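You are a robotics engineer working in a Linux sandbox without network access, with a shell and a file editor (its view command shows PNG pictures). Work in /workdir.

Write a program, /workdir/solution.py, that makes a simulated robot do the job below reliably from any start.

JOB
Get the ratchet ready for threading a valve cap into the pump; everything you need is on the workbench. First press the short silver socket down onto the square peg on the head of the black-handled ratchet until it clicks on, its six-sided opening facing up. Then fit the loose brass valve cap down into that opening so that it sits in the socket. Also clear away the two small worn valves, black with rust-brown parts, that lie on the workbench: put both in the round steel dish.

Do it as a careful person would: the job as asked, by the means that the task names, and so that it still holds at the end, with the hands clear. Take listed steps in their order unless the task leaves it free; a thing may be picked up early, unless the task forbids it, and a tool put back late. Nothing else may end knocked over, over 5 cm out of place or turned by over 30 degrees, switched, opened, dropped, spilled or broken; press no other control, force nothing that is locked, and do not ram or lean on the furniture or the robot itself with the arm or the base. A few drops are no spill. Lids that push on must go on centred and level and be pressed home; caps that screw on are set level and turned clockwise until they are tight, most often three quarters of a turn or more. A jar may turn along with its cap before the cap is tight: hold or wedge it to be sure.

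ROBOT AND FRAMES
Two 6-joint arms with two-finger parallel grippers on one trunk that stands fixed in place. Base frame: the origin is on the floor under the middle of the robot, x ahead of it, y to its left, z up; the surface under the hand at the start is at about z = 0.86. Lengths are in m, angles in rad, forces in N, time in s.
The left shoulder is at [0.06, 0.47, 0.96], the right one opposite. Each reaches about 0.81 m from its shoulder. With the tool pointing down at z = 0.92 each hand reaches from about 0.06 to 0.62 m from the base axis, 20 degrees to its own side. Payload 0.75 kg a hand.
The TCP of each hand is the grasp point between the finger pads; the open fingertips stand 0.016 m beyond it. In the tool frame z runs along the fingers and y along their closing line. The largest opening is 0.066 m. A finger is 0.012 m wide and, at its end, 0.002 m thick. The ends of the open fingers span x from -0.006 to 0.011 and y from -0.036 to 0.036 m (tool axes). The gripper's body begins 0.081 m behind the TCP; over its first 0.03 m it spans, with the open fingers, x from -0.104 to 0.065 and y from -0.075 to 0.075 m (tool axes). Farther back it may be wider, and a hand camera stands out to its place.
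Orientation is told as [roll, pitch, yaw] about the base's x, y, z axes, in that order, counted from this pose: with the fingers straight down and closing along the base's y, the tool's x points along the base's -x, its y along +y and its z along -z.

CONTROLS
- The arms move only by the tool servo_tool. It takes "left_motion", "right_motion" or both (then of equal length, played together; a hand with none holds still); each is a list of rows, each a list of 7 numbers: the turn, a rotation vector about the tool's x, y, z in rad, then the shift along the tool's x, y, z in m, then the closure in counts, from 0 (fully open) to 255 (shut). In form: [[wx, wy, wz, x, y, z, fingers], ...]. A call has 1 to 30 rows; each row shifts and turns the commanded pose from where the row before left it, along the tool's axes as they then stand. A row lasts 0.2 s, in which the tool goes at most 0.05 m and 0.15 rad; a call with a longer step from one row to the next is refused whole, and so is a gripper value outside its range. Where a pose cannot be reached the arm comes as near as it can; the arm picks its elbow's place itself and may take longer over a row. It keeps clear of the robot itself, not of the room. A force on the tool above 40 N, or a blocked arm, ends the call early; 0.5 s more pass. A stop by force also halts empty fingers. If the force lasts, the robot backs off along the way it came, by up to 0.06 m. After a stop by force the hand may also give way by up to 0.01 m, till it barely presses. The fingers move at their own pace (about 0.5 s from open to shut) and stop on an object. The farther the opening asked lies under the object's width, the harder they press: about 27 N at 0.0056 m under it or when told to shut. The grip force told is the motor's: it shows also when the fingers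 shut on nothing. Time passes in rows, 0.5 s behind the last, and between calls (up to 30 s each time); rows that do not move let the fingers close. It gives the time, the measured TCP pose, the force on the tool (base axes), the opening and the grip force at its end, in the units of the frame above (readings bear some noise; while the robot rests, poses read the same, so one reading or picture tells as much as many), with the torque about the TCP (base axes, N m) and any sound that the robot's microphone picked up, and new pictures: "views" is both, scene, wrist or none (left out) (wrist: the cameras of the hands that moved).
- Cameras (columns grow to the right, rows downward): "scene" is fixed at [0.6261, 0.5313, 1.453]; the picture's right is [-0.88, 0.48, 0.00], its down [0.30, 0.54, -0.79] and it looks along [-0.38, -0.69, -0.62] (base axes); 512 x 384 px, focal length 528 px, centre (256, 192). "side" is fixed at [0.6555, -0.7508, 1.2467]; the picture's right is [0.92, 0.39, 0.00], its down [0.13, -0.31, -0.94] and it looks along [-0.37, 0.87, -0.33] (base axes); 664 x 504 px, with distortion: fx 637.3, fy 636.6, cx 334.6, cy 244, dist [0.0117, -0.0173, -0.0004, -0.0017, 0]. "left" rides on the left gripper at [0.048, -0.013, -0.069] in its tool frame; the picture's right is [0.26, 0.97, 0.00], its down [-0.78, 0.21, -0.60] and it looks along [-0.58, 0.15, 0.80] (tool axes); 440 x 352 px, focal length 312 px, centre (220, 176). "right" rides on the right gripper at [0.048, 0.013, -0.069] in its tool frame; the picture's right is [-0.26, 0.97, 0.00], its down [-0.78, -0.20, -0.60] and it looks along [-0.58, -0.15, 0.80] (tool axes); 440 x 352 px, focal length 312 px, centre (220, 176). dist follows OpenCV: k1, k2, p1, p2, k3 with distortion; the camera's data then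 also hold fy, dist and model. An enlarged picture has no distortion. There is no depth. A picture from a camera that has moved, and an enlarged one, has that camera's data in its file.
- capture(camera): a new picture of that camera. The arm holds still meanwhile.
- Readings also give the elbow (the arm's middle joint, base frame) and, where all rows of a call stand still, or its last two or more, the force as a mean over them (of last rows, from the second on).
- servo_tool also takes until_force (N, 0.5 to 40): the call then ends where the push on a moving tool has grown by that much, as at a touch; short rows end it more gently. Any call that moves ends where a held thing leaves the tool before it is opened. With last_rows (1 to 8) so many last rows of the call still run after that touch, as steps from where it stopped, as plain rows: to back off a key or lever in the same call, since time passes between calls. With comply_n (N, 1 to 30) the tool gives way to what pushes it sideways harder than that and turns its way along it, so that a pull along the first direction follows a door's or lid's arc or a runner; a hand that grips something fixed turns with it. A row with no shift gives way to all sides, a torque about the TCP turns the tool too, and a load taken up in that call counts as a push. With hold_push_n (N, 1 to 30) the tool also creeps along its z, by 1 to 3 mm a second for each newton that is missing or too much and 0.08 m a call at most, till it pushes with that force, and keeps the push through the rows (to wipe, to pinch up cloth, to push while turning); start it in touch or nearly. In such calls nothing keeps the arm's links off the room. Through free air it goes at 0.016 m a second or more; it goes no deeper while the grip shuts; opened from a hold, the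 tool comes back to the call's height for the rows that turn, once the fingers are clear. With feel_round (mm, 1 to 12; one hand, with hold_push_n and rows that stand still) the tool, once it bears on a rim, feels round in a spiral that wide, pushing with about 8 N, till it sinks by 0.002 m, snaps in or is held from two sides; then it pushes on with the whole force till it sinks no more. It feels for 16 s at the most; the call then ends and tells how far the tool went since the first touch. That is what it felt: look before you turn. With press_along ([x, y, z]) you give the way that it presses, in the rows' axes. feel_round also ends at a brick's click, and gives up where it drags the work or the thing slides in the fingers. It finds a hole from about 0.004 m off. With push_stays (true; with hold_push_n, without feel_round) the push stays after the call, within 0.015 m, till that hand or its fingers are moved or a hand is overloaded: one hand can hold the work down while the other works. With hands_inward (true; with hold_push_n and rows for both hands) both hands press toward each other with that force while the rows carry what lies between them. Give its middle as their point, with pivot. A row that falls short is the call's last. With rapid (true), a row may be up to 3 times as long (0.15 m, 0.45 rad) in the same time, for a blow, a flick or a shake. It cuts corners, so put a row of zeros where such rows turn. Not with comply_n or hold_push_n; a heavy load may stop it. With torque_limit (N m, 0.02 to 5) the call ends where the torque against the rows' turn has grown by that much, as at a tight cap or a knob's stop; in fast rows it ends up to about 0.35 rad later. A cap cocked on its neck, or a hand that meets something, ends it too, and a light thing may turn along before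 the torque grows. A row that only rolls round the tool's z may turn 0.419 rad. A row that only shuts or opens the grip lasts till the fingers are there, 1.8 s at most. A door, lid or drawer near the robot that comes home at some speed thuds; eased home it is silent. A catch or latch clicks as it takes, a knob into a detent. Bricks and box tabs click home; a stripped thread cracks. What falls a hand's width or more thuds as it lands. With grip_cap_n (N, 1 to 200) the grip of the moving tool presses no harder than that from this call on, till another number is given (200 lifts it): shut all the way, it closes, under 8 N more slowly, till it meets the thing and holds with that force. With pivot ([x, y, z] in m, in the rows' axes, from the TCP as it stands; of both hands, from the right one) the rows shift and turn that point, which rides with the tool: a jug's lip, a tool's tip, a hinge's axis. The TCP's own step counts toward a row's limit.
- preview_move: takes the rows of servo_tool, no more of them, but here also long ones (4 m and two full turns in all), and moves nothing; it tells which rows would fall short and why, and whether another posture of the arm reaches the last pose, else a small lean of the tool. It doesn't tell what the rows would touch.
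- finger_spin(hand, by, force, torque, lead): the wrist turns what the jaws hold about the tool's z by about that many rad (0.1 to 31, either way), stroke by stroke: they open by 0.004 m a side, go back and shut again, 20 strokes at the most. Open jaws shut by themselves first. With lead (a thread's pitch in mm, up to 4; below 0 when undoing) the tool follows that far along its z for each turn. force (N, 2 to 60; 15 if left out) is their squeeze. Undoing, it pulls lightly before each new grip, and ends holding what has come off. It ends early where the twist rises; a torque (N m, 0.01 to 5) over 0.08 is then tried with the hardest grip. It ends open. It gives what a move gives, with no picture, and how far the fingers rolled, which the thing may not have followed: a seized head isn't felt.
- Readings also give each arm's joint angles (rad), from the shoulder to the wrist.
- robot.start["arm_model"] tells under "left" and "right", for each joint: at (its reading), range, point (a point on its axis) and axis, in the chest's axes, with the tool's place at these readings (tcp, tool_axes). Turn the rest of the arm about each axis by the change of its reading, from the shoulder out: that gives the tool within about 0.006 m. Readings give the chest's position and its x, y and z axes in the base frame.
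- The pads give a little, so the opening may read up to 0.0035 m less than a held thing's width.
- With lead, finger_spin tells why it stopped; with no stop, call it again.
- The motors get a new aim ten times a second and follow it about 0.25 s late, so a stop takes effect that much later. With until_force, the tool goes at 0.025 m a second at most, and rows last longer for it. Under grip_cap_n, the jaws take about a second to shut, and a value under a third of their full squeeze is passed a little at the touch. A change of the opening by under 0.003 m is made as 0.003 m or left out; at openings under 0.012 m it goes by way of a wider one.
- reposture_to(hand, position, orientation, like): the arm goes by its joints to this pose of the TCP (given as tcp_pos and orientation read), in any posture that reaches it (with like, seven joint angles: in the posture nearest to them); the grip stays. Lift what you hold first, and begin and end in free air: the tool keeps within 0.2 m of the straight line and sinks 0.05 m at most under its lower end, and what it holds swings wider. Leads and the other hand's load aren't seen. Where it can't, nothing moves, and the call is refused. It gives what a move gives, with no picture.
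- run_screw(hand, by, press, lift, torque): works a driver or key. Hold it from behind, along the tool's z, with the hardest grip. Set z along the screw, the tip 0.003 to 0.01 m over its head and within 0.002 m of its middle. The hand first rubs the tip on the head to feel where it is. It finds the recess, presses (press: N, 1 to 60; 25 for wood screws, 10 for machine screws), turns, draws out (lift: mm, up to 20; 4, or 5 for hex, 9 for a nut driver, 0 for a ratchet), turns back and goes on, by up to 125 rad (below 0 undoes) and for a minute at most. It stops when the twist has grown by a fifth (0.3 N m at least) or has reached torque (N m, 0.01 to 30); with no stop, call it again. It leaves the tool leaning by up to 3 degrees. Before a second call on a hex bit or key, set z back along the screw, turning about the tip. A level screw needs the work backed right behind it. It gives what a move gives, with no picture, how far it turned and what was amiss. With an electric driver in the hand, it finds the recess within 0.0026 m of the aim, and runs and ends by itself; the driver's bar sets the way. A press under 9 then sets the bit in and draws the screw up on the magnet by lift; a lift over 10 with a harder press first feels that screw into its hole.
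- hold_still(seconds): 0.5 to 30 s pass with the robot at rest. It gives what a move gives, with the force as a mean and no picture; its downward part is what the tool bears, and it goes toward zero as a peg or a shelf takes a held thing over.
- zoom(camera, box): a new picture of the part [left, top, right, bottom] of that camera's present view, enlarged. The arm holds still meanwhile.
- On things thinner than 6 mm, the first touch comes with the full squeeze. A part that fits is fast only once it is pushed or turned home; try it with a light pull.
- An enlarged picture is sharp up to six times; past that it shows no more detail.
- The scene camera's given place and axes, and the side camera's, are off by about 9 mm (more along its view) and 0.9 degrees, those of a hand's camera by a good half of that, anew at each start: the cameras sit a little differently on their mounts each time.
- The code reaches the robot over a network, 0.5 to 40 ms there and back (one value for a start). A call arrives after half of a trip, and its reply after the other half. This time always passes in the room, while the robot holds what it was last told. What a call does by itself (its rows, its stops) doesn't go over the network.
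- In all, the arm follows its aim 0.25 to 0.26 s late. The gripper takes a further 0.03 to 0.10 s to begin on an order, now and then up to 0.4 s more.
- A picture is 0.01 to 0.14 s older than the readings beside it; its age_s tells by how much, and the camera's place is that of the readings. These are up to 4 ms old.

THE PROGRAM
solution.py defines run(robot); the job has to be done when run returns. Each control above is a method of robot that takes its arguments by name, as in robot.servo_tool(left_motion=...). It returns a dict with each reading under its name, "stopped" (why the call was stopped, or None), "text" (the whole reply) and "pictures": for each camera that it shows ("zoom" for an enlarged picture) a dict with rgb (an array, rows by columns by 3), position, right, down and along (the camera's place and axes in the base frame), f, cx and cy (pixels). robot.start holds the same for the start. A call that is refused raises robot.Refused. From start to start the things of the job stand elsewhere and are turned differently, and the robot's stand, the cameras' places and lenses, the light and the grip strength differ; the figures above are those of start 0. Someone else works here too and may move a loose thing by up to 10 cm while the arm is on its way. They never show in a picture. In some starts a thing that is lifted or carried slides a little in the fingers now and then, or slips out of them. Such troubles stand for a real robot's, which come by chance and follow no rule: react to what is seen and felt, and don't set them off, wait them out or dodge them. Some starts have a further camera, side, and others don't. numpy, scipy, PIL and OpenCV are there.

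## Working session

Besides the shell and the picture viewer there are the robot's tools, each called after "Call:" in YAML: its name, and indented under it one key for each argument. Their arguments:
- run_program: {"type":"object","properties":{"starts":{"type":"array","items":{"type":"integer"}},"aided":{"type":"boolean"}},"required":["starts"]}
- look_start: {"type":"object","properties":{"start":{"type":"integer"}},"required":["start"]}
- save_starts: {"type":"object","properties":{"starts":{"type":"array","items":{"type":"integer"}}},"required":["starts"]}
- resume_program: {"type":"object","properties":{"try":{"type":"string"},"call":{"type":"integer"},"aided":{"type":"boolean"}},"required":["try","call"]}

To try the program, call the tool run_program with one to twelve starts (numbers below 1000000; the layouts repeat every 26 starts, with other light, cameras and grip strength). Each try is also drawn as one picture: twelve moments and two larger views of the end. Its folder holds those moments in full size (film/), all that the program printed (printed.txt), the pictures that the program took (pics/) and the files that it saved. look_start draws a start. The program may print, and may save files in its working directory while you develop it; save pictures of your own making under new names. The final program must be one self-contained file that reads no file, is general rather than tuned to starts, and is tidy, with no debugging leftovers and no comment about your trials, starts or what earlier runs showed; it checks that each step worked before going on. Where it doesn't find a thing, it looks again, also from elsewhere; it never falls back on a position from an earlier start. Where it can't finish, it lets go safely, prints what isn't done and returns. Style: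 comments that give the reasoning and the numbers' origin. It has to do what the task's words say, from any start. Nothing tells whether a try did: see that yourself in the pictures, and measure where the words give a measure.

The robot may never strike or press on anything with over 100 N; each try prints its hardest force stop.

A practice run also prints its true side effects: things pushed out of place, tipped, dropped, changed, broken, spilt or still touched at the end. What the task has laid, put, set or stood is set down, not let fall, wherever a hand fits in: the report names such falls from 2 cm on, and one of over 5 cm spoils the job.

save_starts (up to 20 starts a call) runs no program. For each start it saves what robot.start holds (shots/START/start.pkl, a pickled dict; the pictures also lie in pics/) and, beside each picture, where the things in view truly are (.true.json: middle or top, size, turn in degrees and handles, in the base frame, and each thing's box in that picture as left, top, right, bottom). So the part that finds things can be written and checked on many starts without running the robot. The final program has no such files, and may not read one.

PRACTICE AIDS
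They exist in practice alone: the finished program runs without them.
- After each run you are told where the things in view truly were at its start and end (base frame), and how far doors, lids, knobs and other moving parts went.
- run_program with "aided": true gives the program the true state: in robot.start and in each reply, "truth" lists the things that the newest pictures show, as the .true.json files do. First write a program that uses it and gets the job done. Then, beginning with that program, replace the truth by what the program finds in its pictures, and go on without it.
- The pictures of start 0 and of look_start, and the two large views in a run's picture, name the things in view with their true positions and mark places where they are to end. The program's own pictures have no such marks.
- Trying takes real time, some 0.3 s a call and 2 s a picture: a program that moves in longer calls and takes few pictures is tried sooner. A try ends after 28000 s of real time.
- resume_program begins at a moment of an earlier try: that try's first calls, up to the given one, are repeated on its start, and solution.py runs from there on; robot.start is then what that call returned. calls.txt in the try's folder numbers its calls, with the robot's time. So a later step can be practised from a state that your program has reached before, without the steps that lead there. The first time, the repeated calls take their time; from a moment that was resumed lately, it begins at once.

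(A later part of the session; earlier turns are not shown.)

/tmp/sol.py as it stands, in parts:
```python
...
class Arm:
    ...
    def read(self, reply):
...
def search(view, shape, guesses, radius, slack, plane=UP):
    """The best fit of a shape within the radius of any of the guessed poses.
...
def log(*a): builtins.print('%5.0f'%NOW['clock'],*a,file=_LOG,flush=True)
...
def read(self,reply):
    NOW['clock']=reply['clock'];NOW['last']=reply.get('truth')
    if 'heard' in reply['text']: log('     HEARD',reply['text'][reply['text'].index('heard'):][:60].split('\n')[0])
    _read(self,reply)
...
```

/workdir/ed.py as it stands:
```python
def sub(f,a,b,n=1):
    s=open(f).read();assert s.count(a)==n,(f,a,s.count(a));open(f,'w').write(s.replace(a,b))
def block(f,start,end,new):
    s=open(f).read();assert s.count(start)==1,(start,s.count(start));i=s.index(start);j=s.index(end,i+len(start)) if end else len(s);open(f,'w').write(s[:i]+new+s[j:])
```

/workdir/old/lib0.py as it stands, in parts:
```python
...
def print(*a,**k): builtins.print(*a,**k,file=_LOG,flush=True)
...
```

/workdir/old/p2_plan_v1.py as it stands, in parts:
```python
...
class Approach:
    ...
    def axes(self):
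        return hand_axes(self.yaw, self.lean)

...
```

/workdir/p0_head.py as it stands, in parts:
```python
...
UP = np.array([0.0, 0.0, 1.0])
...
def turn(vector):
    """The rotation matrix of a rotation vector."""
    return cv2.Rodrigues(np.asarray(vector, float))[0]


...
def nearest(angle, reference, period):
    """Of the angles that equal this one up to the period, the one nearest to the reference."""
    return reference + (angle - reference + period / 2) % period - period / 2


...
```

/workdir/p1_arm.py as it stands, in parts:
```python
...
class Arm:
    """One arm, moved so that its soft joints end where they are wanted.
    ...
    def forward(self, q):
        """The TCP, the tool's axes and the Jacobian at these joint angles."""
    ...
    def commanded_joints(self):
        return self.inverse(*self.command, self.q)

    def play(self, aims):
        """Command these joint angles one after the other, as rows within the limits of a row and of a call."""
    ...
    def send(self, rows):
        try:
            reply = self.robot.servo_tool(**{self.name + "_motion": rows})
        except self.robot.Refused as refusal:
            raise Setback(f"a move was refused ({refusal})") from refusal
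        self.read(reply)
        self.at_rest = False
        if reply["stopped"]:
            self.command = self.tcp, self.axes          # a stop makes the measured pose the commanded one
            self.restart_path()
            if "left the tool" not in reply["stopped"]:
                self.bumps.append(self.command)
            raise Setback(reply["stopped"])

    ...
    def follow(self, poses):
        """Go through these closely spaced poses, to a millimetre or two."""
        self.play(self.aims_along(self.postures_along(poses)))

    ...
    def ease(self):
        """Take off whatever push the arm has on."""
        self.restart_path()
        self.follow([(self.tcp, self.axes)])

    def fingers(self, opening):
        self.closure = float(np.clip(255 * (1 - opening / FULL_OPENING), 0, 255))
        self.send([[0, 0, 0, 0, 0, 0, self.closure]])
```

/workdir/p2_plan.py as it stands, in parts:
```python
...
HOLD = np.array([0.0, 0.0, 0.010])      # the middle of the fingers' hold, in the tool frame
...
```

View /workdir/m.png

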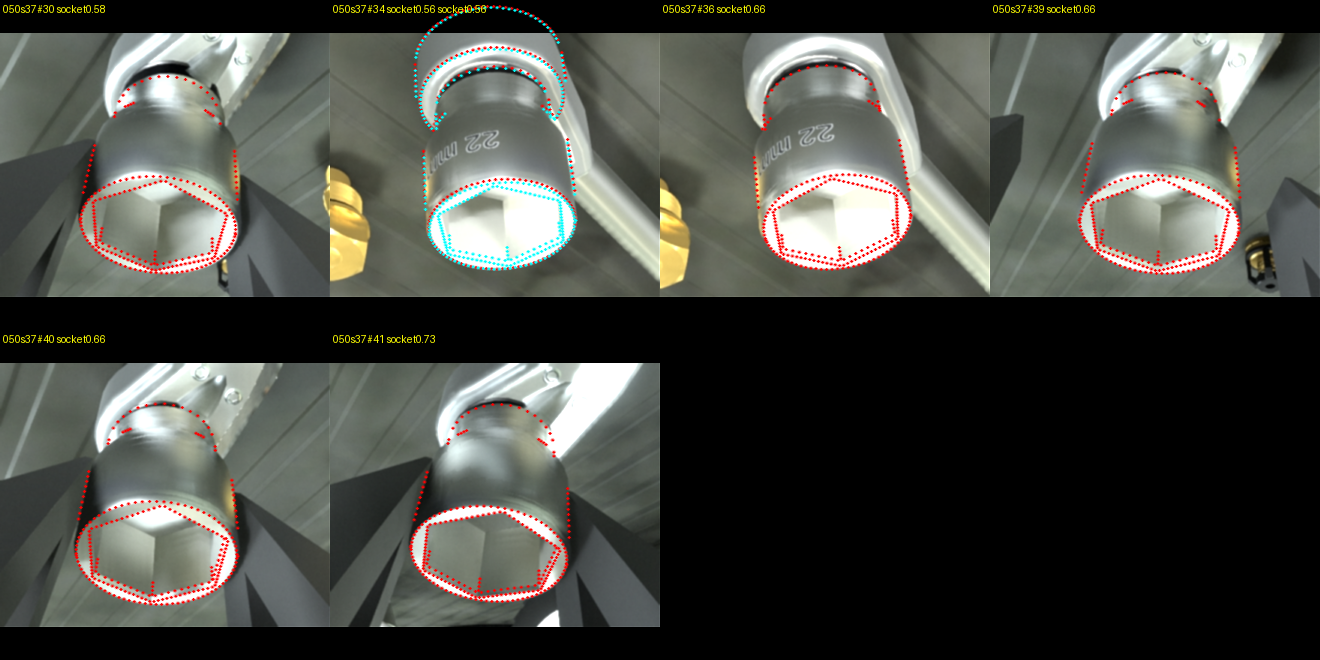

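```bash
cd /workdir; cat > t_yaw.py <<'E'
import glob,re
rows=[]
for f in sorted(glob.glob('runs/04[0-9]_*/log.txt')+glob.glob('runs/05*/log.txt')):
    L=open(f).read().split('\n')
    for i,l in enumerate(L):
        if ' righted ' in l and 'true' in l:
            P=[];j=i+1
            while j<len(L) and (' press ' in L[j] or 'HEARD' in L[j]): 
                if ' press ' in L[j]: P.append(L[j])
                j+=1
            if not P: continue
            hov=[x for x in L[:i] if ' hover ' in x][-1];hand=[x for x in L[:i] if ' thread ' in x][-1].split('[')[1][:1]
            y=lambda s:int(re.search(r'yaw (-?\d+)',s).group(1))
            fz=float(P[-1].split('[')[2].split(']')[0].split()[2])
            rows.append((y(l),y(hov),hand,len(P),round(fz),'True' in P[-1],f[5:-8].replace('_start','s')))
for k in sorted({r[0] for r in rows}): print(k,' '.join('%s(h%d%s n%d %dN%s)'%(r[6],r[1],r[2],r[3],r[4],'' if r[5] else ' NO') for r in rows if r[0]==k))
E
python3 t_yaw.py
```

```text
-3 050s37(h2l n19 30N NO)
-2 048s51(h0l n28 28N NO)
-1 042s12(h2l n4 18N NO) 042s22(h0l n5 17N) 046s28(h2l n4 18N) 048s30(h-2l n5 22N) 048s51(h-4r n4 18N) 050s38(h-2l n5 13N)
0 042s12(h4l n6 22N) 042s14(h4l n4 16N NO) 046s2(h2l n4 13N) 046s21(h4l n6 24N) 046s23(h0l n6 19N) 046s25(h2l n13 21N) 048s29(h2l n6 21N) 048s36(h-2l n4 20N) 048s42(h2l n5 22N) 050s32(h0l n5 26N) 050s33(h2l n6 23N) 050s34(h0l n5 15N) 050s35(h2l n4 20N) 050s55(h2l n6 23N)
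1 042s18(h-2l n5 18N) 042s9(h0l n5 19N NO) 046s10(h0l n5 12N) 046s24(h3l n4 17N) 048s43(h2l n5 20N) 048s45(h0l n5 22N) 048s47(h-2l n5 21N) 050s31(h2l n6 20N)
2 042s20(h0l n5 15N) 046s14(h4l n6 25N)
```

```bash
cd /workdir; cat > x_twist.py <<'E'
def log(*a): pass
def mm(v): return (np.array(v)*1e3).round(1)
np.set_printoptions(legacy='1.25',suppress=True)
_read=Arm.read
def read(self,reply): self.reply=reply;_read(self,reply)
Arm.read=read
def run(robot):
    a=Arm(robot,'left');a.closure=255.0;z0=a.tcp.copy()
    def say(tag):
        T={t['name']:t for t in a.reply.get('truth') or []};s,p,w=T.get('wrench socket'),T.get('ratchet wrench drive'),T.get('ratchet wrench')
        x=(mm(np.array(s['centre'])-p['centre']-[0,0,0.011]),'tilt',s.get('tilt'),'twist',round(nearest(s['yaw']-w['yaw']-5.5-p['now'],0,90),1),'drive',p['now']) if s and p and w else ''
        print(tag,mm(a.tcp-z0),a.force.round(),*x,a.clicked)
    def truth(): a.read(robot.hold_still(seconds=0.5));a.reply=robot.capture(camera='left')
    if a.opening>0.04: a.fingers(0)
    truth();say('start')
    a.ease();hold=a.tcp+a.axes@HOLD;tcp,axes=a.tcp,a.axes
    a.follow([(hold+turn(t*UP)@(tcp-hold),turn(t*UP)@axes) for t in (0.05,0.1,0.15)]);truth();say('twisted')
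    for k in range(11):
        a.play([a.commanded_joints()-0.015*a.forward(a.q)[2][2]]);truth();say('press')
        if a.clicked or a.force[2]>28 or z0[2]-a.tcp[2]>0.012: break
E
cat p0_head.py p1_arm.py p2_plan.py x_twist.py > solution.py
```

```text
(no output)
```

Call:
resume_program:
  try: "050_start37"
  call: 87
  aided: true

```text
start 37: the program ran to its end; ended at 123 s after 30 calls; force stops 0; side effects: socket is still touched; picture: runs/051_start37/film.png
truly, at the start (base frame, m): ratchet wrench drive middle [0.31, -0.008, 0.887], turned to -0.0 degrees (shut 0.0, open 360.0); brass valve cap middle [0.376, 0.002, 0.873], turned -141.0 degrees; wrench socket middle [0.36, 0.286, 0.876], turned 54.0 degrees; worn valve middle [0.385, -0.06, 0.869], turned -68.0 degrees; steel parts dish middle [0.363, -0.256, 0.881], turned 23.0 degrees; worn valve middle [0.448, 0.052, 0.869], turned 144.0 degrees; ratchet wrench middle [0.31, 0.103, 0.874], turned -90.0 degrees; coupler sleeve middle [0.568, 0.168, 1.209], slid to -0.0 (shut 0.0, open 0.005); wheel middle [0.543, -0.134, 0.962], turned to -0.0 degrees (shut 0.0, open 360.0); on button middle [0.566, -0.162, 1.214], slid to -0.0 (shut 0.0, open 0.004); relief valve middle [0.63, 0.011, 1.144], turned 0.0 degrees; flat screwdriver middle [0.502, 0.417, 0.87], turned 1.0 degrees; brass blanking plug middle [0.635, 0.033, 1.208], turned 0.0 degrees; pressure knob middle [0.639, 0.168, 1.279], turned to 0.0 degrees (shut 0.0, open 330.0)
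truly, at the end (base frame, m): ratchet wrench drive middle [0.312, -0.008, 0.887], turned to -0.1 degrees (shut 0.0, open 360.0); brass valve cap middle [0.376, 0.002, 0.873], turned -141.0 degrees; wrench socket middle [0.312, -0.008, 0.898], turned 2.0 degrees; worn valve middle [0.385, -0.06, 0.869], turned -68.0 degrees; steel parts dish middle [0.363, -0.256, 0.881], turned 23.0 degrees; worn valve middle [0.448, 0.052, 0.869], turned 144.0 degrees; ratchet wrench middle [0.312, 0.103, 0.874], turned -90.0 degrees; wheel middle [0.543, -0.134, 0.962], turned to -0.0 degrees (shut 0.0, open 360.0); on button middle [0.566, -0.162, 1.214], slid to -0.0 (shut 0.0, open 0.004); relief valve middle [0.63, 0.011, 1.144], turned 0.0 degrees; coupler sleeve middle [0.568, 0.168, 1.209], slid to -0.0 (shut 0.0, open 0.005); brass blanking plug middle [0.635, 0.033, 1.208], turned 0.0 degrees; flat screwdriver middle [0.502, 0.417, 0.87], turned 1.0 degrees
truly, parts that move: ratchet wrench drive turns from 0 (shut) to 360 (open) degrees: -0 at the start, -0.2 to -0 on the way, -0.1 at the end; coupler sleeve slides from 0 (shut) to 5 (open) mm: -0 at the start, -0 to -0 on the way, -0 at the end; wheel turns from 0 (shut) to 360 (open) degrees: -0 at the start, -0 to -0 on the way, -0 at the end; on button slides from 0 (shut) to 4 (open) mm: -0 at the start, -0 to -0 on the way, -0 at the end; pressure knob turns from 0 (shut) to 330 (open) degrees: 0 at the start, 0 to 0 on the way, 0 at the end
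start [0.1 0.  0. ] [-12.  17.  -0.] [0. 0. 5.] tilt 2 twist -3.4 drive -0.1 False
twisted [ 1.5 -0.8  0.1] [ 4. -6. -2.] [ 0. -1.  5.] tilt 1 twist -2.4 drive -0.1 False
press [ 1.  -0.7 -0.6] [ 2. -5. -0.] [0. 0. 4.] tilt 1 twist -3.4 drive -0.1 False
press [ 0.8 -0.4 -0.7] [ 2. -6.  2.] [0. 0. 4.] tilt 1 twist -3.4 drive -0.1 False
press [ 0.1  0.3 -2.7] [ 5. -9.  4.] [0. 0. 2.] tilt 1 twist -3.4 drive -0.1 False
press [-0.1  0.4 -3.4] [-2.  3.  4.] [0. 0. 1.] tilt 1 twist -3.4 drive -0.1 False
press [-0.1  0.5 -3.7] [  4. -10.  13.] [0. 0. 1.] tilt 1 twist -3.4 drive -0.1 False
press [-0.1  0.5 -3.8] [ 1. -2. 13.] [0. 0. 1.] tilt 1 twist -3.4 drive -0.1 False
press [-0.1  0.6 -3.9] [ 4. -9. 17.] [0. 0. 1.] tilt 1 twist -3.4 drive -0.1 False
press [ 0.   0.6 -4.9] [-0. -0. 16.] [0. 0. 0.] tilt 1 twist -3.4 drive -0.1 True
```

Call:
resume_program:
  try: "050_start37"
  call: 116
  aided: true

```text
start 37: the program ran to its end; ended at 147 s after 28 calls; force stops 0; side effects: socket is still touched; picture: runs/052_start37/film.png
truly, at the start (base frame, m): ratchet wrench drive middle [0.31, -0.008, 0.887], turned to -0.0 degrees (shut 0.0, open 360.0); brass valve cap middle [0.376, 0.002, 0.873], turned -141.0 degrees; wrench socket middle [0.36, 0.286, 0.876], turned 54.0 degrees; worn valve middle [0.385, -0.06, 0.869], turned -68.0 degrees; steel parts dish middle [0.363, -0.256, 0.881], turned 23.0 degrees; worn valve middle [0.448, 0.052, 0.869], turned 144.0 degrees; ratchet wrench middle [0.31, 0.103, 0.874], turned -90.0 degrees; coupler sleeve middle [0.568, 0.168, 1.209], slid to -0.0 (shut 0.0, open 0.005); wheel middle [0.543, -0.134, 0.962], turned to -0.0 degrees (shut 0.0, open 360.0); on button middle [0.566, -0.162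, 1.214], slid to -0.0 (shut 0.0, open 0.004); relief valve middle [0.63, 0.011, 1.144], turned 0.0 degrees; flat screwdriver middle [0.502, 0.417, 0.87], turned 1.0 degrees; brass blanking plug middle [0.635, 0.033, 1.208], turned 0.0 degrees; pressure knob middle [0.639, 0.168, 1.279], turned to 0.0 degrees (shut 0.0, open 330.0)
truly, at the end (base frame, m): ratchet wrench drive middle [0.31, -0.007, 0.887], turned to 0.6 degrees (shut 0.0, open 360.0); brass valve cap middle [0.376, 0.002, 0.873], turned -141.0 degrees; wrench socket middle [0.31, -0.007, 0.898], turned 3.0 degrees; worn valve middle [0.385, -0.06, 0.869], turned -68.0 degrees; steel parts dish middle [0.363, -0.256, 0.881], turned 23.0 degrees; worn valve middle [0.448, 0.052, 0.869], turned 144.0 degrees; ratchet wrench middle [0.32, 0.103, 0.874], turned -95.0 degrees; wheel middle [0.543, -0.134, 0.962], turned to -0.0 degrees (shut 0.0, open 360.0); on button middle [0.566, -0.162, 1.214], slid to -0.0 (shut 0.0, open 0.004); relief valve middle [0.63, 0.011, 1.144], turned 0.0 degrees; coupler sleeve middle [0.568, 0.168, 1.209], slid to -0.0 (shut 0.0, open 0.005); brass blanking plug middle [0.635, 0.033, 1.208], turned 0.0 degrees; flat screwdriver middle [0.502, 0.417, 0.87], turned 1.0 degrees
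truly, parts that move: ratchet wrench drive turns from 0 (shut) to 360 (open) degrees: -0 at the start, -0.2 to 0.6 on the way, 0.6 at the end; coupler sleeve slides from 0 (shut) to 5 (open) mm: -0 at the start, -0 to -0 on the way, -0 at the end; wheel turns from 0 (shut) to 360 (open) degrees: -0 at the start, -0 to -0 on the way, -0 at the end; on button slides from 0 (shut) to 4 (open) mm: -0 at the start, -0 to -0 on the way, -0 at the end; pressure knob turns from 0 (shut) to 330 (open) degrees: 0 at the start, 0 to 0 on the way, 0 at the end
start [-0.2 -0.3  0.1] [-0.  0.  0.] [0. 0. 2.] tilt 1 twist -3.4 drive -0.1 False
twisted [-0.4  0.3 -0.1] [ 13. -22.   2.] [0. 0. 1.] tilt 0 twist 4.4 drive 0.1 False
press [-0.6  0.9 -0.2] [ 3. -6. -0.] [0. 0. 1.] tilt 1 twist 3.3 drive 0.2 False
press [-0.7  1.1 -0.3] [ 10. -18.   6.] [0. 0. 1.] tilt 0 twist 3.3 drive 0.2 False
press [-0.8  1.2 -0.4] [ 12. -21.  12.] [0. 0. 1.] tilt 1 twist 3.2 drive 0.3 False
press [-0.9  1.4 -0.5] [ 6. -8. 10.] [0. 0. 1.] tilt 1 twist 3.1 drive 0.4 False
press [-1.2  1.2 -0.5] [ 12. -22.  18.] [0. 0. 1.] tilt 1 twist 3.1 drive 0.4 False
press [-1.3  1.4 -0.7] [ 10. -16.  19.] [0. 0. 1.] tilt 1 twist 2.0 drive 0.5 False
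press [-1.5  2.  -1.7] [ 13. -23.  24.] [0. 0. 0.] tilt 1 twist 1.9 drive 0.6 True
```

```bash
cd /workdir; awk '$2>102 && $2<134' runs/048_start51/calls.txt | tr '\n' ';' | sed 's/servo_tool//g'; python3 - <<'E'
from ed import *
block('x_twist.py','    a.ease();hold',None,'''    def twist(t):
        J=a.forward(a.q)[2];q=a.commanded_joints();dq=np.linalg.solve(J,np.r_[np.cross(UP,-a.axes@HOLD),UP])
        a.play([q+dq*t*k/3 for k in (1,2,3)]);truth();say('twist')
    for t in (0.06,0.06,0.06,-0.09,-0.09):
        twist(t)
        if a.clicked: break
''')
E
cat p0_head.py p1_arm.py p2_plan.py x_twist.py > solution.py
```

```text
88 102.8 s ;89 103.6 s ;90 104.3 s ;91 105.1 s ;92 105.8 s ;93 106.6 s ;94 107.3 s ;95 108.1 s ;96 108.8 s ;97 109.8 s ;98 111.5 s ;99 113.0 s ;100 113.8 s ;101 114.5 s ;102 115.2 s ;103 116.0 s ;104 116.7 s ;105 117.5 s ;106 118.2 s ;107 119.0 s ;108 119.8 s ;109 120.5 s ;110 121.2 s ;111 122.2 s ;112 123.1 s ;113 124.5 s ;114 125.4 s ;115 126.2 s ;116 126.9 s ;117 127.7 s ;118 128.4 s ;119 129.2 s ;120 129.9 s ;121 130.7 s ;122 131.4 s ;123 132.2 s ;124 132.9 s ;125 133.9 s ;
```

Call:
resume_program:
  try: "050_start37"
  call: 93
  aided: true

```text
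start 37: the program ran to its end; ended at 113 s after 5 calls; force stops 0; side effects: socket is still touched; picture: runs/053_start37/film.png
truly, at the start (base frame, m): ratchet wrench drive middle [0.31, -0.008, 0.887], turned to -0.0 degrees (shut 0.0, open 360.0); brass valve cap middle [0.376, 0.002, 0.873], turned -141.0 degrees; wrench socket middle [0.36, 0.286, 0.876], turned 54.0 degrees; worn valve middle [0.385, -0.06, 0.869], turned -68.0 degrees; steel parts dish middle [0.363, -0.256, 0.881], turned 23.0 degrees; worn valve middle [0.448, 0.052, 0.869], turned 144.0 degrees; ratchet wrench middle [0.31, 0.103, 0.874], turned -90.0 degrees; coupler sleeve middle [0.568, 0.168, 1.209], slid to -0.0 (shut 0.0, open 0.005); wheel middle [0.543, -0.134, 0.962], turned to -0.0 degrees (shut 0.0, open 360.0); on button middle [0.566, -0.162, 1.214], slid to -0.0 (shut 0.0, open 0.004); relief valve middle [0.63, 0.011, 1.144], turned 0.0 degrees; flat screwdriver middle [0.502, 0.417, 0.87], turned 1.0 degrees; brass blanking plug middle [0.635, 0.033, 1.208], turned 0.0 degrees; pressure knob middle [0.639, 0.168, 1.279], turned to 0.0 degrees (shut 0.0, open 330.0)
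truly, at the end (base frame, m): ratchet wrench drive middle [0.311, -0.009, 0.887], turned to 0.4 degrees (shut 0.0, open 360.0); brass valve cap middle [0.376, 0.002, 0.873], turned -141.0 degrees; wrench socket middle [0.311, -0.009, 0.898], turned -3.0 degrees; worn valve middle [0.385, -0.06, 0.869], turned -68.0 degrees; steel parts dish middle [0.363, -0.256, 0.881], turned 23.0 degrees; worn valve middle [0.448, 0.052, 0.869], turned 144.0 degrees; ratchet wrench middle [0.321, 0.102, 0.874], turned -95.0 degrees; wheel middle [0.543, -0.134, 0.962], turned to -0.0 degrees (shut 0.0, open 360.0); on button middle [0.566, -0.162, 1.214], slid to -0.0 (shut 0.0, open 0.004); relief valve middle [0.63, 0.011, 1.144], turned 0.0 degrees; coupler sleeve middle [0.568, 0.168, 1.209], slid to -0.0 (shut 0.0, open 0.005); brass blanking plug middle [0.635, 0.033, 1.208], turned 0.0 degrees; flat screwdriver middle [0.502, 0.417, 0.87], turned 1.0 degrees
truly, parts that move: ratchet wrench drive turns from 0 (shut) to 360 (open) degrees: -0 at the start, -0.2 to 0.4 on the way, 0.4 at the end; coupler sleeve slides from 0 (shut) to 5 (open) mm: -0 at the start, -0 to -0 on the way, -0 at the end; wheel turns from 0 (shut) to 360 (open) degrees: -0 at the start, -0 to -0 on the way, -0 at the end; on button slides from 0 (shut) to 4 (open) mm: -0 at the start, -0 to -0 on the way, -0 at the end; pressure knob turns from 0 (shut) to 330 (open) degrees: 0 at the start, 0 to 0 on the way, 0 at the end
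start [-0.1  0.  -0.1] [ 4. -8. 27.] [0. 0. 1.] tilt 1 twist -4.3 drive -0.2 False
twist [-0.2  0.3 -1.3] [-1.  0. 23.] [0. 0. 0.] tilt 0 twist -3.9 drive 0.4 True
```

```bash
cd /workdir && ls && cat dev.sh && wc -l p*.py d2_dev.py x_twist.py
```

```text
__pycache__
a.txt
b.txt
c.txt
d0_log.py
d1_aided.py
d2_dev.py
dev.sh
e1.py
e2.py
ed.py
lay.py
lg.sh
log.txt
m.png
m2.png
m_cap.png
m_cap_h.png
m_hand0.png
m_scene0.png
m_scene1.png
m_socket.png
m_socket_h.png
m_valve.png
mk.sh
mounts.pkl
old
p0_head.py
p1_arm.py
p2_plan.py
p3_fit.py
p4_see.py
p5_bench.py
p6_job.py
pegv.pkl
pics
rs.py
runs
sh.py
shots
sockfits.pkl
sockv.pkl
solution.py
sp.py
start0
sv.py
t_a.py
t_cov.py
t_d.py
t_dial.py
t_dish.py
t_dish2.py
t_dish3.py
t_dish4.py
t_e.py
t_eng.py
t_eng2.py
t_eng3.py
t_exp.py
t_f0.py
t_f1.py
t_fine.py
t_fine2.py
t_h.py
t_head.py
t_head2.py
t_id.py
t_lie.py
t_lie2.py
t_line.py
t_line2.py
t_line3.py
t_load.py
t_load2.py
t_noise.py
t_p.py
t_p2.py
t_pg.py
t_plan.py
t_plan2.py
t_plan3.py
t_press.py
t_prof.py
t_r.py
t_rest.py
t_rim.py
t_s.py
t_sv.py
t_sv2.py
t_sweep.py
t_tone.py
t_tone2.py
t_tone3.py
t_tune.py
t_unwrap.py
t_v.py
t_v2.py
t_v3.py
t_v4.py
t_wheel.py
t_yaw.py
tools.py
vt.py
x_cap.py
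x_press.py
x_show.py
x_slack.py
x_twist.py
#!/bin/bash
cat p0_head.py p1_arm.py p2_plan.py p3_fit.py p4_see.py p5_bench.py p6_job.py d2_dev.py > solution.py
python3 -m pyflakes solution.py 2>/dev/null || python3 -m py_compile solution.py
    63 p0_head.py
   224 p1_arm.py
   221 p2_plan.py
   228 p3_fit.py
   442 p4_see.py
   183 p5_bench.py
   400 p6_job.py
    54 d2_dev.py
    21 x_twist.py
  1836 total
```

```bash
cd /workdir && cat p0_head.py p1_arm.py
```

```text
"""Press the socket onto the ratchet, seat the valve cap in it, put the two worn valves in the dish.

Lengths are in m and angles in rad; places are in the base frame unless a name says otherwise.
"""
from dataclasses import dataclass, field, replace
from functools import cached_property, lru_cache, partial
from itertools import product

import cv2
import numpy as np

BENCH = 0.86                    # height of the bench top, from the job sheet
UP = np.array([0.0, 0.0, 1.0])
FINGERS_DOWN = np.diag([-1.0, 1.0, -1.0])   # the tool's axes at orientation [0, 0, 0]
FULL_OPENING = 0.066
FINGERTIP = 0.016               # the fingertips' place along the tool's z


class Setback(Exception):
    """A step did not come off; the job looks again and goes on from what it sees."""


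def turn(vector):
    """The rotation matrix of a rotation vector."""
    return cv2.Rodrigues(np.asarray(vector, float))[0]


def turn_vector(matrix):
    """The rotation vector of a rotation matrix."""
    sine = np.array([matrix[2, 1] - matrix[1, 2], matrix[0, 2] - matrix[2, 0], matrix[1, 0] - matrix[0, 1]]) / 2
    size, cosine = np.linalg.norm(sine), (np.trace(matrix) - 1) / 2
    if cosine < -0.99:          # near a half turn the sine no longer gives the axis
        return cv2.Rodrigues(matrix)[0].ravel()
    return sine * np.arctan2(size, cosine) / max(size, 1e-12)


def hand_axes(yaw, lean):
    """Tool axes with the camera looking toward yaw and the fingers leaning that way from the vertical."""
    return turn([0, 0, yaw]) @ turn([0, -lean, 0]) @ FINGERS_DOWN


def heading(yaw):
    return np.stack([np.cos(yaw), np.sin(yaw), np.zeros_like(yaw)], -1)


def bearing(vector):
    return np.arctan2(vector[1], vector[0])


def nearest(angle, reference, period):
    """Of the angles that equal this one up to the period, the one nearest to the reference."""
    return reference + (angle - reference + period / 2) % period - period / 2


def angle_between(a, b):
    return float(np.arccos(np.clip(a @ b, -1, 1)))


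def span(a, b):
    """The distance between two places, seen from above."""
    return float(np.hypot(a[0] - b[0], a[1] - b[1]))


# ---------------------------------------------------------------- arms

class Arm:
    """One arm, moved so that its soft joints end where they are wanted.

    Each joint stops short of its command, by an amount that depends on the way it last moved (friction) and on
    its load. The commands therefore carry an offset for each joint; the offsets are learned as the arm works.
    """

    JOINTS = [0, 1, 3, 4, 5, 6]                         # the third of the seven readings is a fixed joint
    SIDE = np.array([1, 1, 1, 1, -1, 1.0])              # the way each joint makes a fine approach
    RUN_UP = np.array([5, 10, 12, 8, 22, 8]) * 1e-3     # a little more than each joint's slack
    WRIST_TO_TCP = 0.2

    def __init__(self, robot, name):
        self.robot, self.name = robot, name
        self.mirror = -1 if name == "left" else 1       # the sense of the first and last joint
        model = robot.start["arm_model"][name]
        chest, axes = np.array(robot.start["chest position"]), np.array(robot.start["chest axes"])
        self.home = np.array(model["at"])[self.JOINTS]
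        self.ranges = np.array(model["range"])[self.JOINTS]
        self.pivots = np.array(model["point"])[self.JOINTS] @ axes + chest
        self.hinges = np.array(model["axis"])[self.JOINTS] @ axes
        self.hinges /= np.linalg.norm(self.hinges, axis=1)[:, None]
        self.home_tcp = np.array(model["tcp"]) @ axes + chest
        self.home_axes = turn(turn_vector((np.array(model["tool_axes"]) @ axes).T))
        self.shoulder = self.pivots[1]
        self.lag = np.array([3, 9, 8, 4, -7, 2]) * 1e-3  # command less reading after a move toward SIDE
        self.closure = 0.0
        self.at_rest = True
        self.clicked = False                            # set when the microphone hears something snap home
        self.bumps = []                                 # the poses at which a force has stopped it
        self.read(robot.start)
        self.command = self.tcp, self.axes
        self.restart_path()

    def listen(self, reply):
        self.clicked |= "snap" in reply["text"]
        return reply

    def read(self, reply):
        self.listen(reply)
        self.force = np.array(reply[self.name + "_contact_force"])
        self.tcp = np.array(reply[self.name + "_tcp_pos"])
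        roll, pitch, yaw = reply[self.name + "_orientation"]
        self.axes = turn([0, 0, yaw]) @ turn([0, pitch, 0]) @ turn([roll, 0, 0]) @ FINGERS_DOWN
        self.opening = reply[self.name + "_opening"]
        self.q = self.inverse(self.tcp, self.axes, np.array(reply[self.name + "_joint angles"])[self.JOINTS])

    def forward(self, q):
        """The TCP, the tool's axes and the Jacobian at these joint angles."""
        rotation, shift, hinges, pivots = np.eye(3), np.zeros(3), [], []
        for hinge, pivot, angle in zip(self.hinges, self.pivots, q - self.home):
            hinges.append(rotation @ hinge)
            pivots.append(rotation @ pivot + shift)
            rotation = rotation @ turn(hinge * angle)
            shift = pivots[-1] - rotation @ pivot
        tcp, hinges = rotation @ self.home_tcp + shift, np.array(hinges)
        return tcp, rotation @ self.home_axes, np.vstack([np.cross(hinges, tcp - np.array(pivots)).T, hinges.T])

    def inverse(self, tcp, axes, q):
        """The joint angles for a pose, by damped Newton steps from q."""
        for _ in range(30):
            at, turned, jacobian = self.forward(q)
            error = np.r_[tcp - at, turn_vector(axes @ turned.T)]
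            if np.abs(error).max() < 1e-6:
                break
            step = np.linalg.solve(jacobian.T @ jacobian + 1e-6 * np.eye(6), jacobian.T @ error)
            q = q + step * min(1, 0.3 / np.abs(step).max())
            q[2] = max(q[2], 0.3)       # the elbow is straight at 0.2; past that it would flip
        return q

    def stretch(self, tcp, axes):
        """How far the wrist is from the shoulder at this pose; upper arm and forearm make 0.606 together."""
        return np.linalg.norm(tcp - self.WRIST_TO_TCP * axes[:, 2] - self.shoulder)

    def posture(self, tcp, axes):
        """The elbow-up joint angles for a pose, or None if it is near a joint's end or a straight wrist."""
        if not 0.22 < self.stretch(tcp, axes) < 0.6:
            return None
        out = bearing(tcp - self.WRIST_TO_TCP * axes[:, 2] - self.shoulder)
        roll = out - nearest(bearing(axes[:, 1]) - np.pi / 2, out, 2 * np.pi)
        q = self.inverse(tcp, axes, np.array([self.mirror * out, 0.3, 1.1, 0, 1.0, self.mirror * roll]))
        inside = np.all(q > self.ranges[:, 0] + 0.08) and np.all(q < self.ranges[:, 1] - 0.08)
        reached = np.linalg.norm(self.forward(q)[0] - tcp) < 1e-4
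        return q if inside and reached and q[4] > 0.25 and abs(q[3]) < 1.6 else None

    def back_lag(self, q):
        """The offsets after a move against SIDE: friction reverses, and at the shoulder it grows with the reach."""
        tcp, axes, _ = self.forward(q)
        reach = span(tcp - self.WRIST_TO_TCP * axes[:, 2], self.shoulder)
        return self.lag - self.SIDE * np.array([7, 8 + 70 * reach, 15, 7, 14, 7]) * 1e-3

    def restart_path(self):
        """Let the next path begin where the arm is, without whatever push it has on."""
        self.wanted = self.q
        ends = self.lag, self.back_lag(self.q)
        self.offset = np.clip(self.commanded_joints() - self.q, np.minimum(*ends), np.maximum(*ends))

    def commanded_joints(self):
        return self.inverse(*self.command, self.q)

    def play(self, aims):
        """Command these joint angles one after the other, as rows within the limits of a row and of a call."""
        rows, poses = [], []
        tcp, axes = self.command
        for aim in aims:
            to_tcp, to_axes, _ = self.forward(aim)
            shift, spin = to_tcp - tcp, turn_vector(axes.T @ to_axes)
            parts = 1 + int(max(np.linalg.norm(shift) / 0.048, np.linalg.norm(spin) / 0.145))
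            for _ in range(parts):
                rows.append([*(spin / parts).tolist(), *(axes.T @ shift / parts).tolist(), self.closure])
                tcp, axes = tcp + shift / parts, axes @ turn(spin / parts)
                poses.append((tcp, axes))
        for first in range(0, len(rows), 30):
            self.send(rows[first:first + 30])
            self.command = poses[first:first + 30][-1]

    def send(self, rows):
        try:
            reply = self.robot.servo_tool(**{self.name + "_motion": rows})
        except self.robot.Refused as refusal:
            raise Setback(f"a move was refused ({refusal})") from refusal
        self.read(reply)
        self.at_rest = False
        if reply["stopped"]:
            self.command = self.tcp, self.axes          # a stop makes the measured pose the commanded one
            self.restart_path()
            if "left the tool" not in reply["stopped"]:
                self.bumps.append(self.command)
            raise Setback(reply["stopped"])

    def aims_along(self, postures):
        """The commands that take the joints through these postures; a joint that reverses takes up its slack first."""
        aims = []
        for q in postures:
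            way = (q - self.wanted) * self.SIDE
            offset = np.where(way > 0.0007, self.lag, np.where(way < -0.0007, self.back_lag(q), self.offset))
            if np.abs(offset - self.offset).max() > 0.004:
                aims.append(self.wanted + offset)
            self.wanted, self.offset = q, offset
            aims.append(q + offset)
        return aims

    def postures_along(self, poses):
        postures = [self.wanted]
        for tcp, axes in poses:
            postures.append(self.inverse(tcp, axes, postures[-1]))
        return postures[1:]

    def follow(self, poses):
        """Go through these closely spaced poses, to a millimetre or two."""
        self.play(self.aims_along(self.postures_along(poses)))

    def shift(self, vector, step=0.02):
        """Go straight by this vector from where the tool is, at one step a row."""
        self.restart_path()
        parts = int(np.ceil(np.linalg.norm(vector) / step))
        self.follow([(self.tcp + np.array(vector) * (k + 1) / parts, self.axes) for k in range(parts)])

    def route(self, tcp, axes, step, bow):
        """The poses on the way to this one, along a line whose middle is bowed out by the given vector.

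        The tool turns on it as it would with all joints moving evenly, which keeps the wrist off its ends.
        """
        goal = self.posture(tcp, axes)
        if goal is None:
            raise Setback("a pose is out of reach")
        parts = 1 + int(max(np.linalg.norm(tcp - self.tcp) / step, np.abs(goal - self.q).max() / 0.12))
        return [(self.tcp + part * (tcp - self.tcp) + np.sin(np.pi * part) * bow, self.forward(self.q + part * (goal - self.q))[1])
                for part in np.arange(1, parts + 1) / parts]

    def travel(self, route, height):
        """Go up to the height, along the route but no lower than that, and down to its end."""
        if self.tcp[2] < height - 0.004:
            self.shift((height - self.tcp[2]) * UP)
        self.restart_path()
        self.follow([(np.r_[tcp[:2], max(tcp[2], height)], axes) for tcp, axes in route])
        if route[-1][0][2] < height - 0.002:
            self.shift(route[-1][0] - self.tcp)

    def place(self, tcp, axes, tolerance=0.001, tries=3):
        """Settle on a nearby pose: every joint comes up to it from its SIDE, where its lag is repeatable."""
        for _ in range(tries):
            q = self.inverse(tcp, axes, self.q)
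            self.restart_path()
            back = self.aims_along([q - self.SIDE * self.RUN_UP])[-1]
            self.play([back, back, q + self.lag - self.SIDE * self.RUN_UP / 2, q + self.lag])
            self.lag += 0.7 * (self.commanded_joints() - self.q - self.lag)
            if np.linalg.norm((self.tcp - tcp) * [1, 1, 0.5]) < tolerance:
                break
        self.wanted, self.offset = q, self.commanded_joints() - q      # a path from here reverses no joint needlessly

    def lower(self, tcp, axes, beyond=0.0, step=0.004):
        """Go straight down to the pose and so far beyond it, unless the tool is held back; tell whether it was."""
        start = self.forward(self.wanted)[0][2] - tcp[2]
        for height in np.linspace(start, -beyond, 2 + int(max(0.0, start + beyond) / step))[1:]:
            self.follow([(tcp + (height + part * step) * UP, axes) for part in (0.4, 0)])
            if self.tcp[2] - tcp[2] > height + 0.003:       # in free air it keeps within 2 mm
                return True
        return False

    def press(self, most):
        """Push straight down, a few newtons more each time, until it snaps, gives by 12 mm or the force is reached.

        Each joint is commanded on by the torque that a downward force puts on it, so the push has no sideways part.
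        """
        lowest = self.tcp[2] - 0.012
        for _ in range(11):
            if self.clicked or self.force[2] > most or self.tcp[2] < lowest:
                break
            self.play([self.commanded_joints() - 0.015 * self.forward(self.q)[2][2]])
            log('    press', mm(self.tcp), self.force, self.clicked)  #D

    def ease(self):
        """Take off whatever push the arm has on."""
        self.restart_path()
        self.follow([(self.tcp, self.axes)])

    def fingers(self, opening):
        self.closure = float(np.clip(255 * (1 - opening / FULL_OPENING), 0, 255))
        self.send([[0, 0, 0, 0, 0, 0, self.closure]])
```

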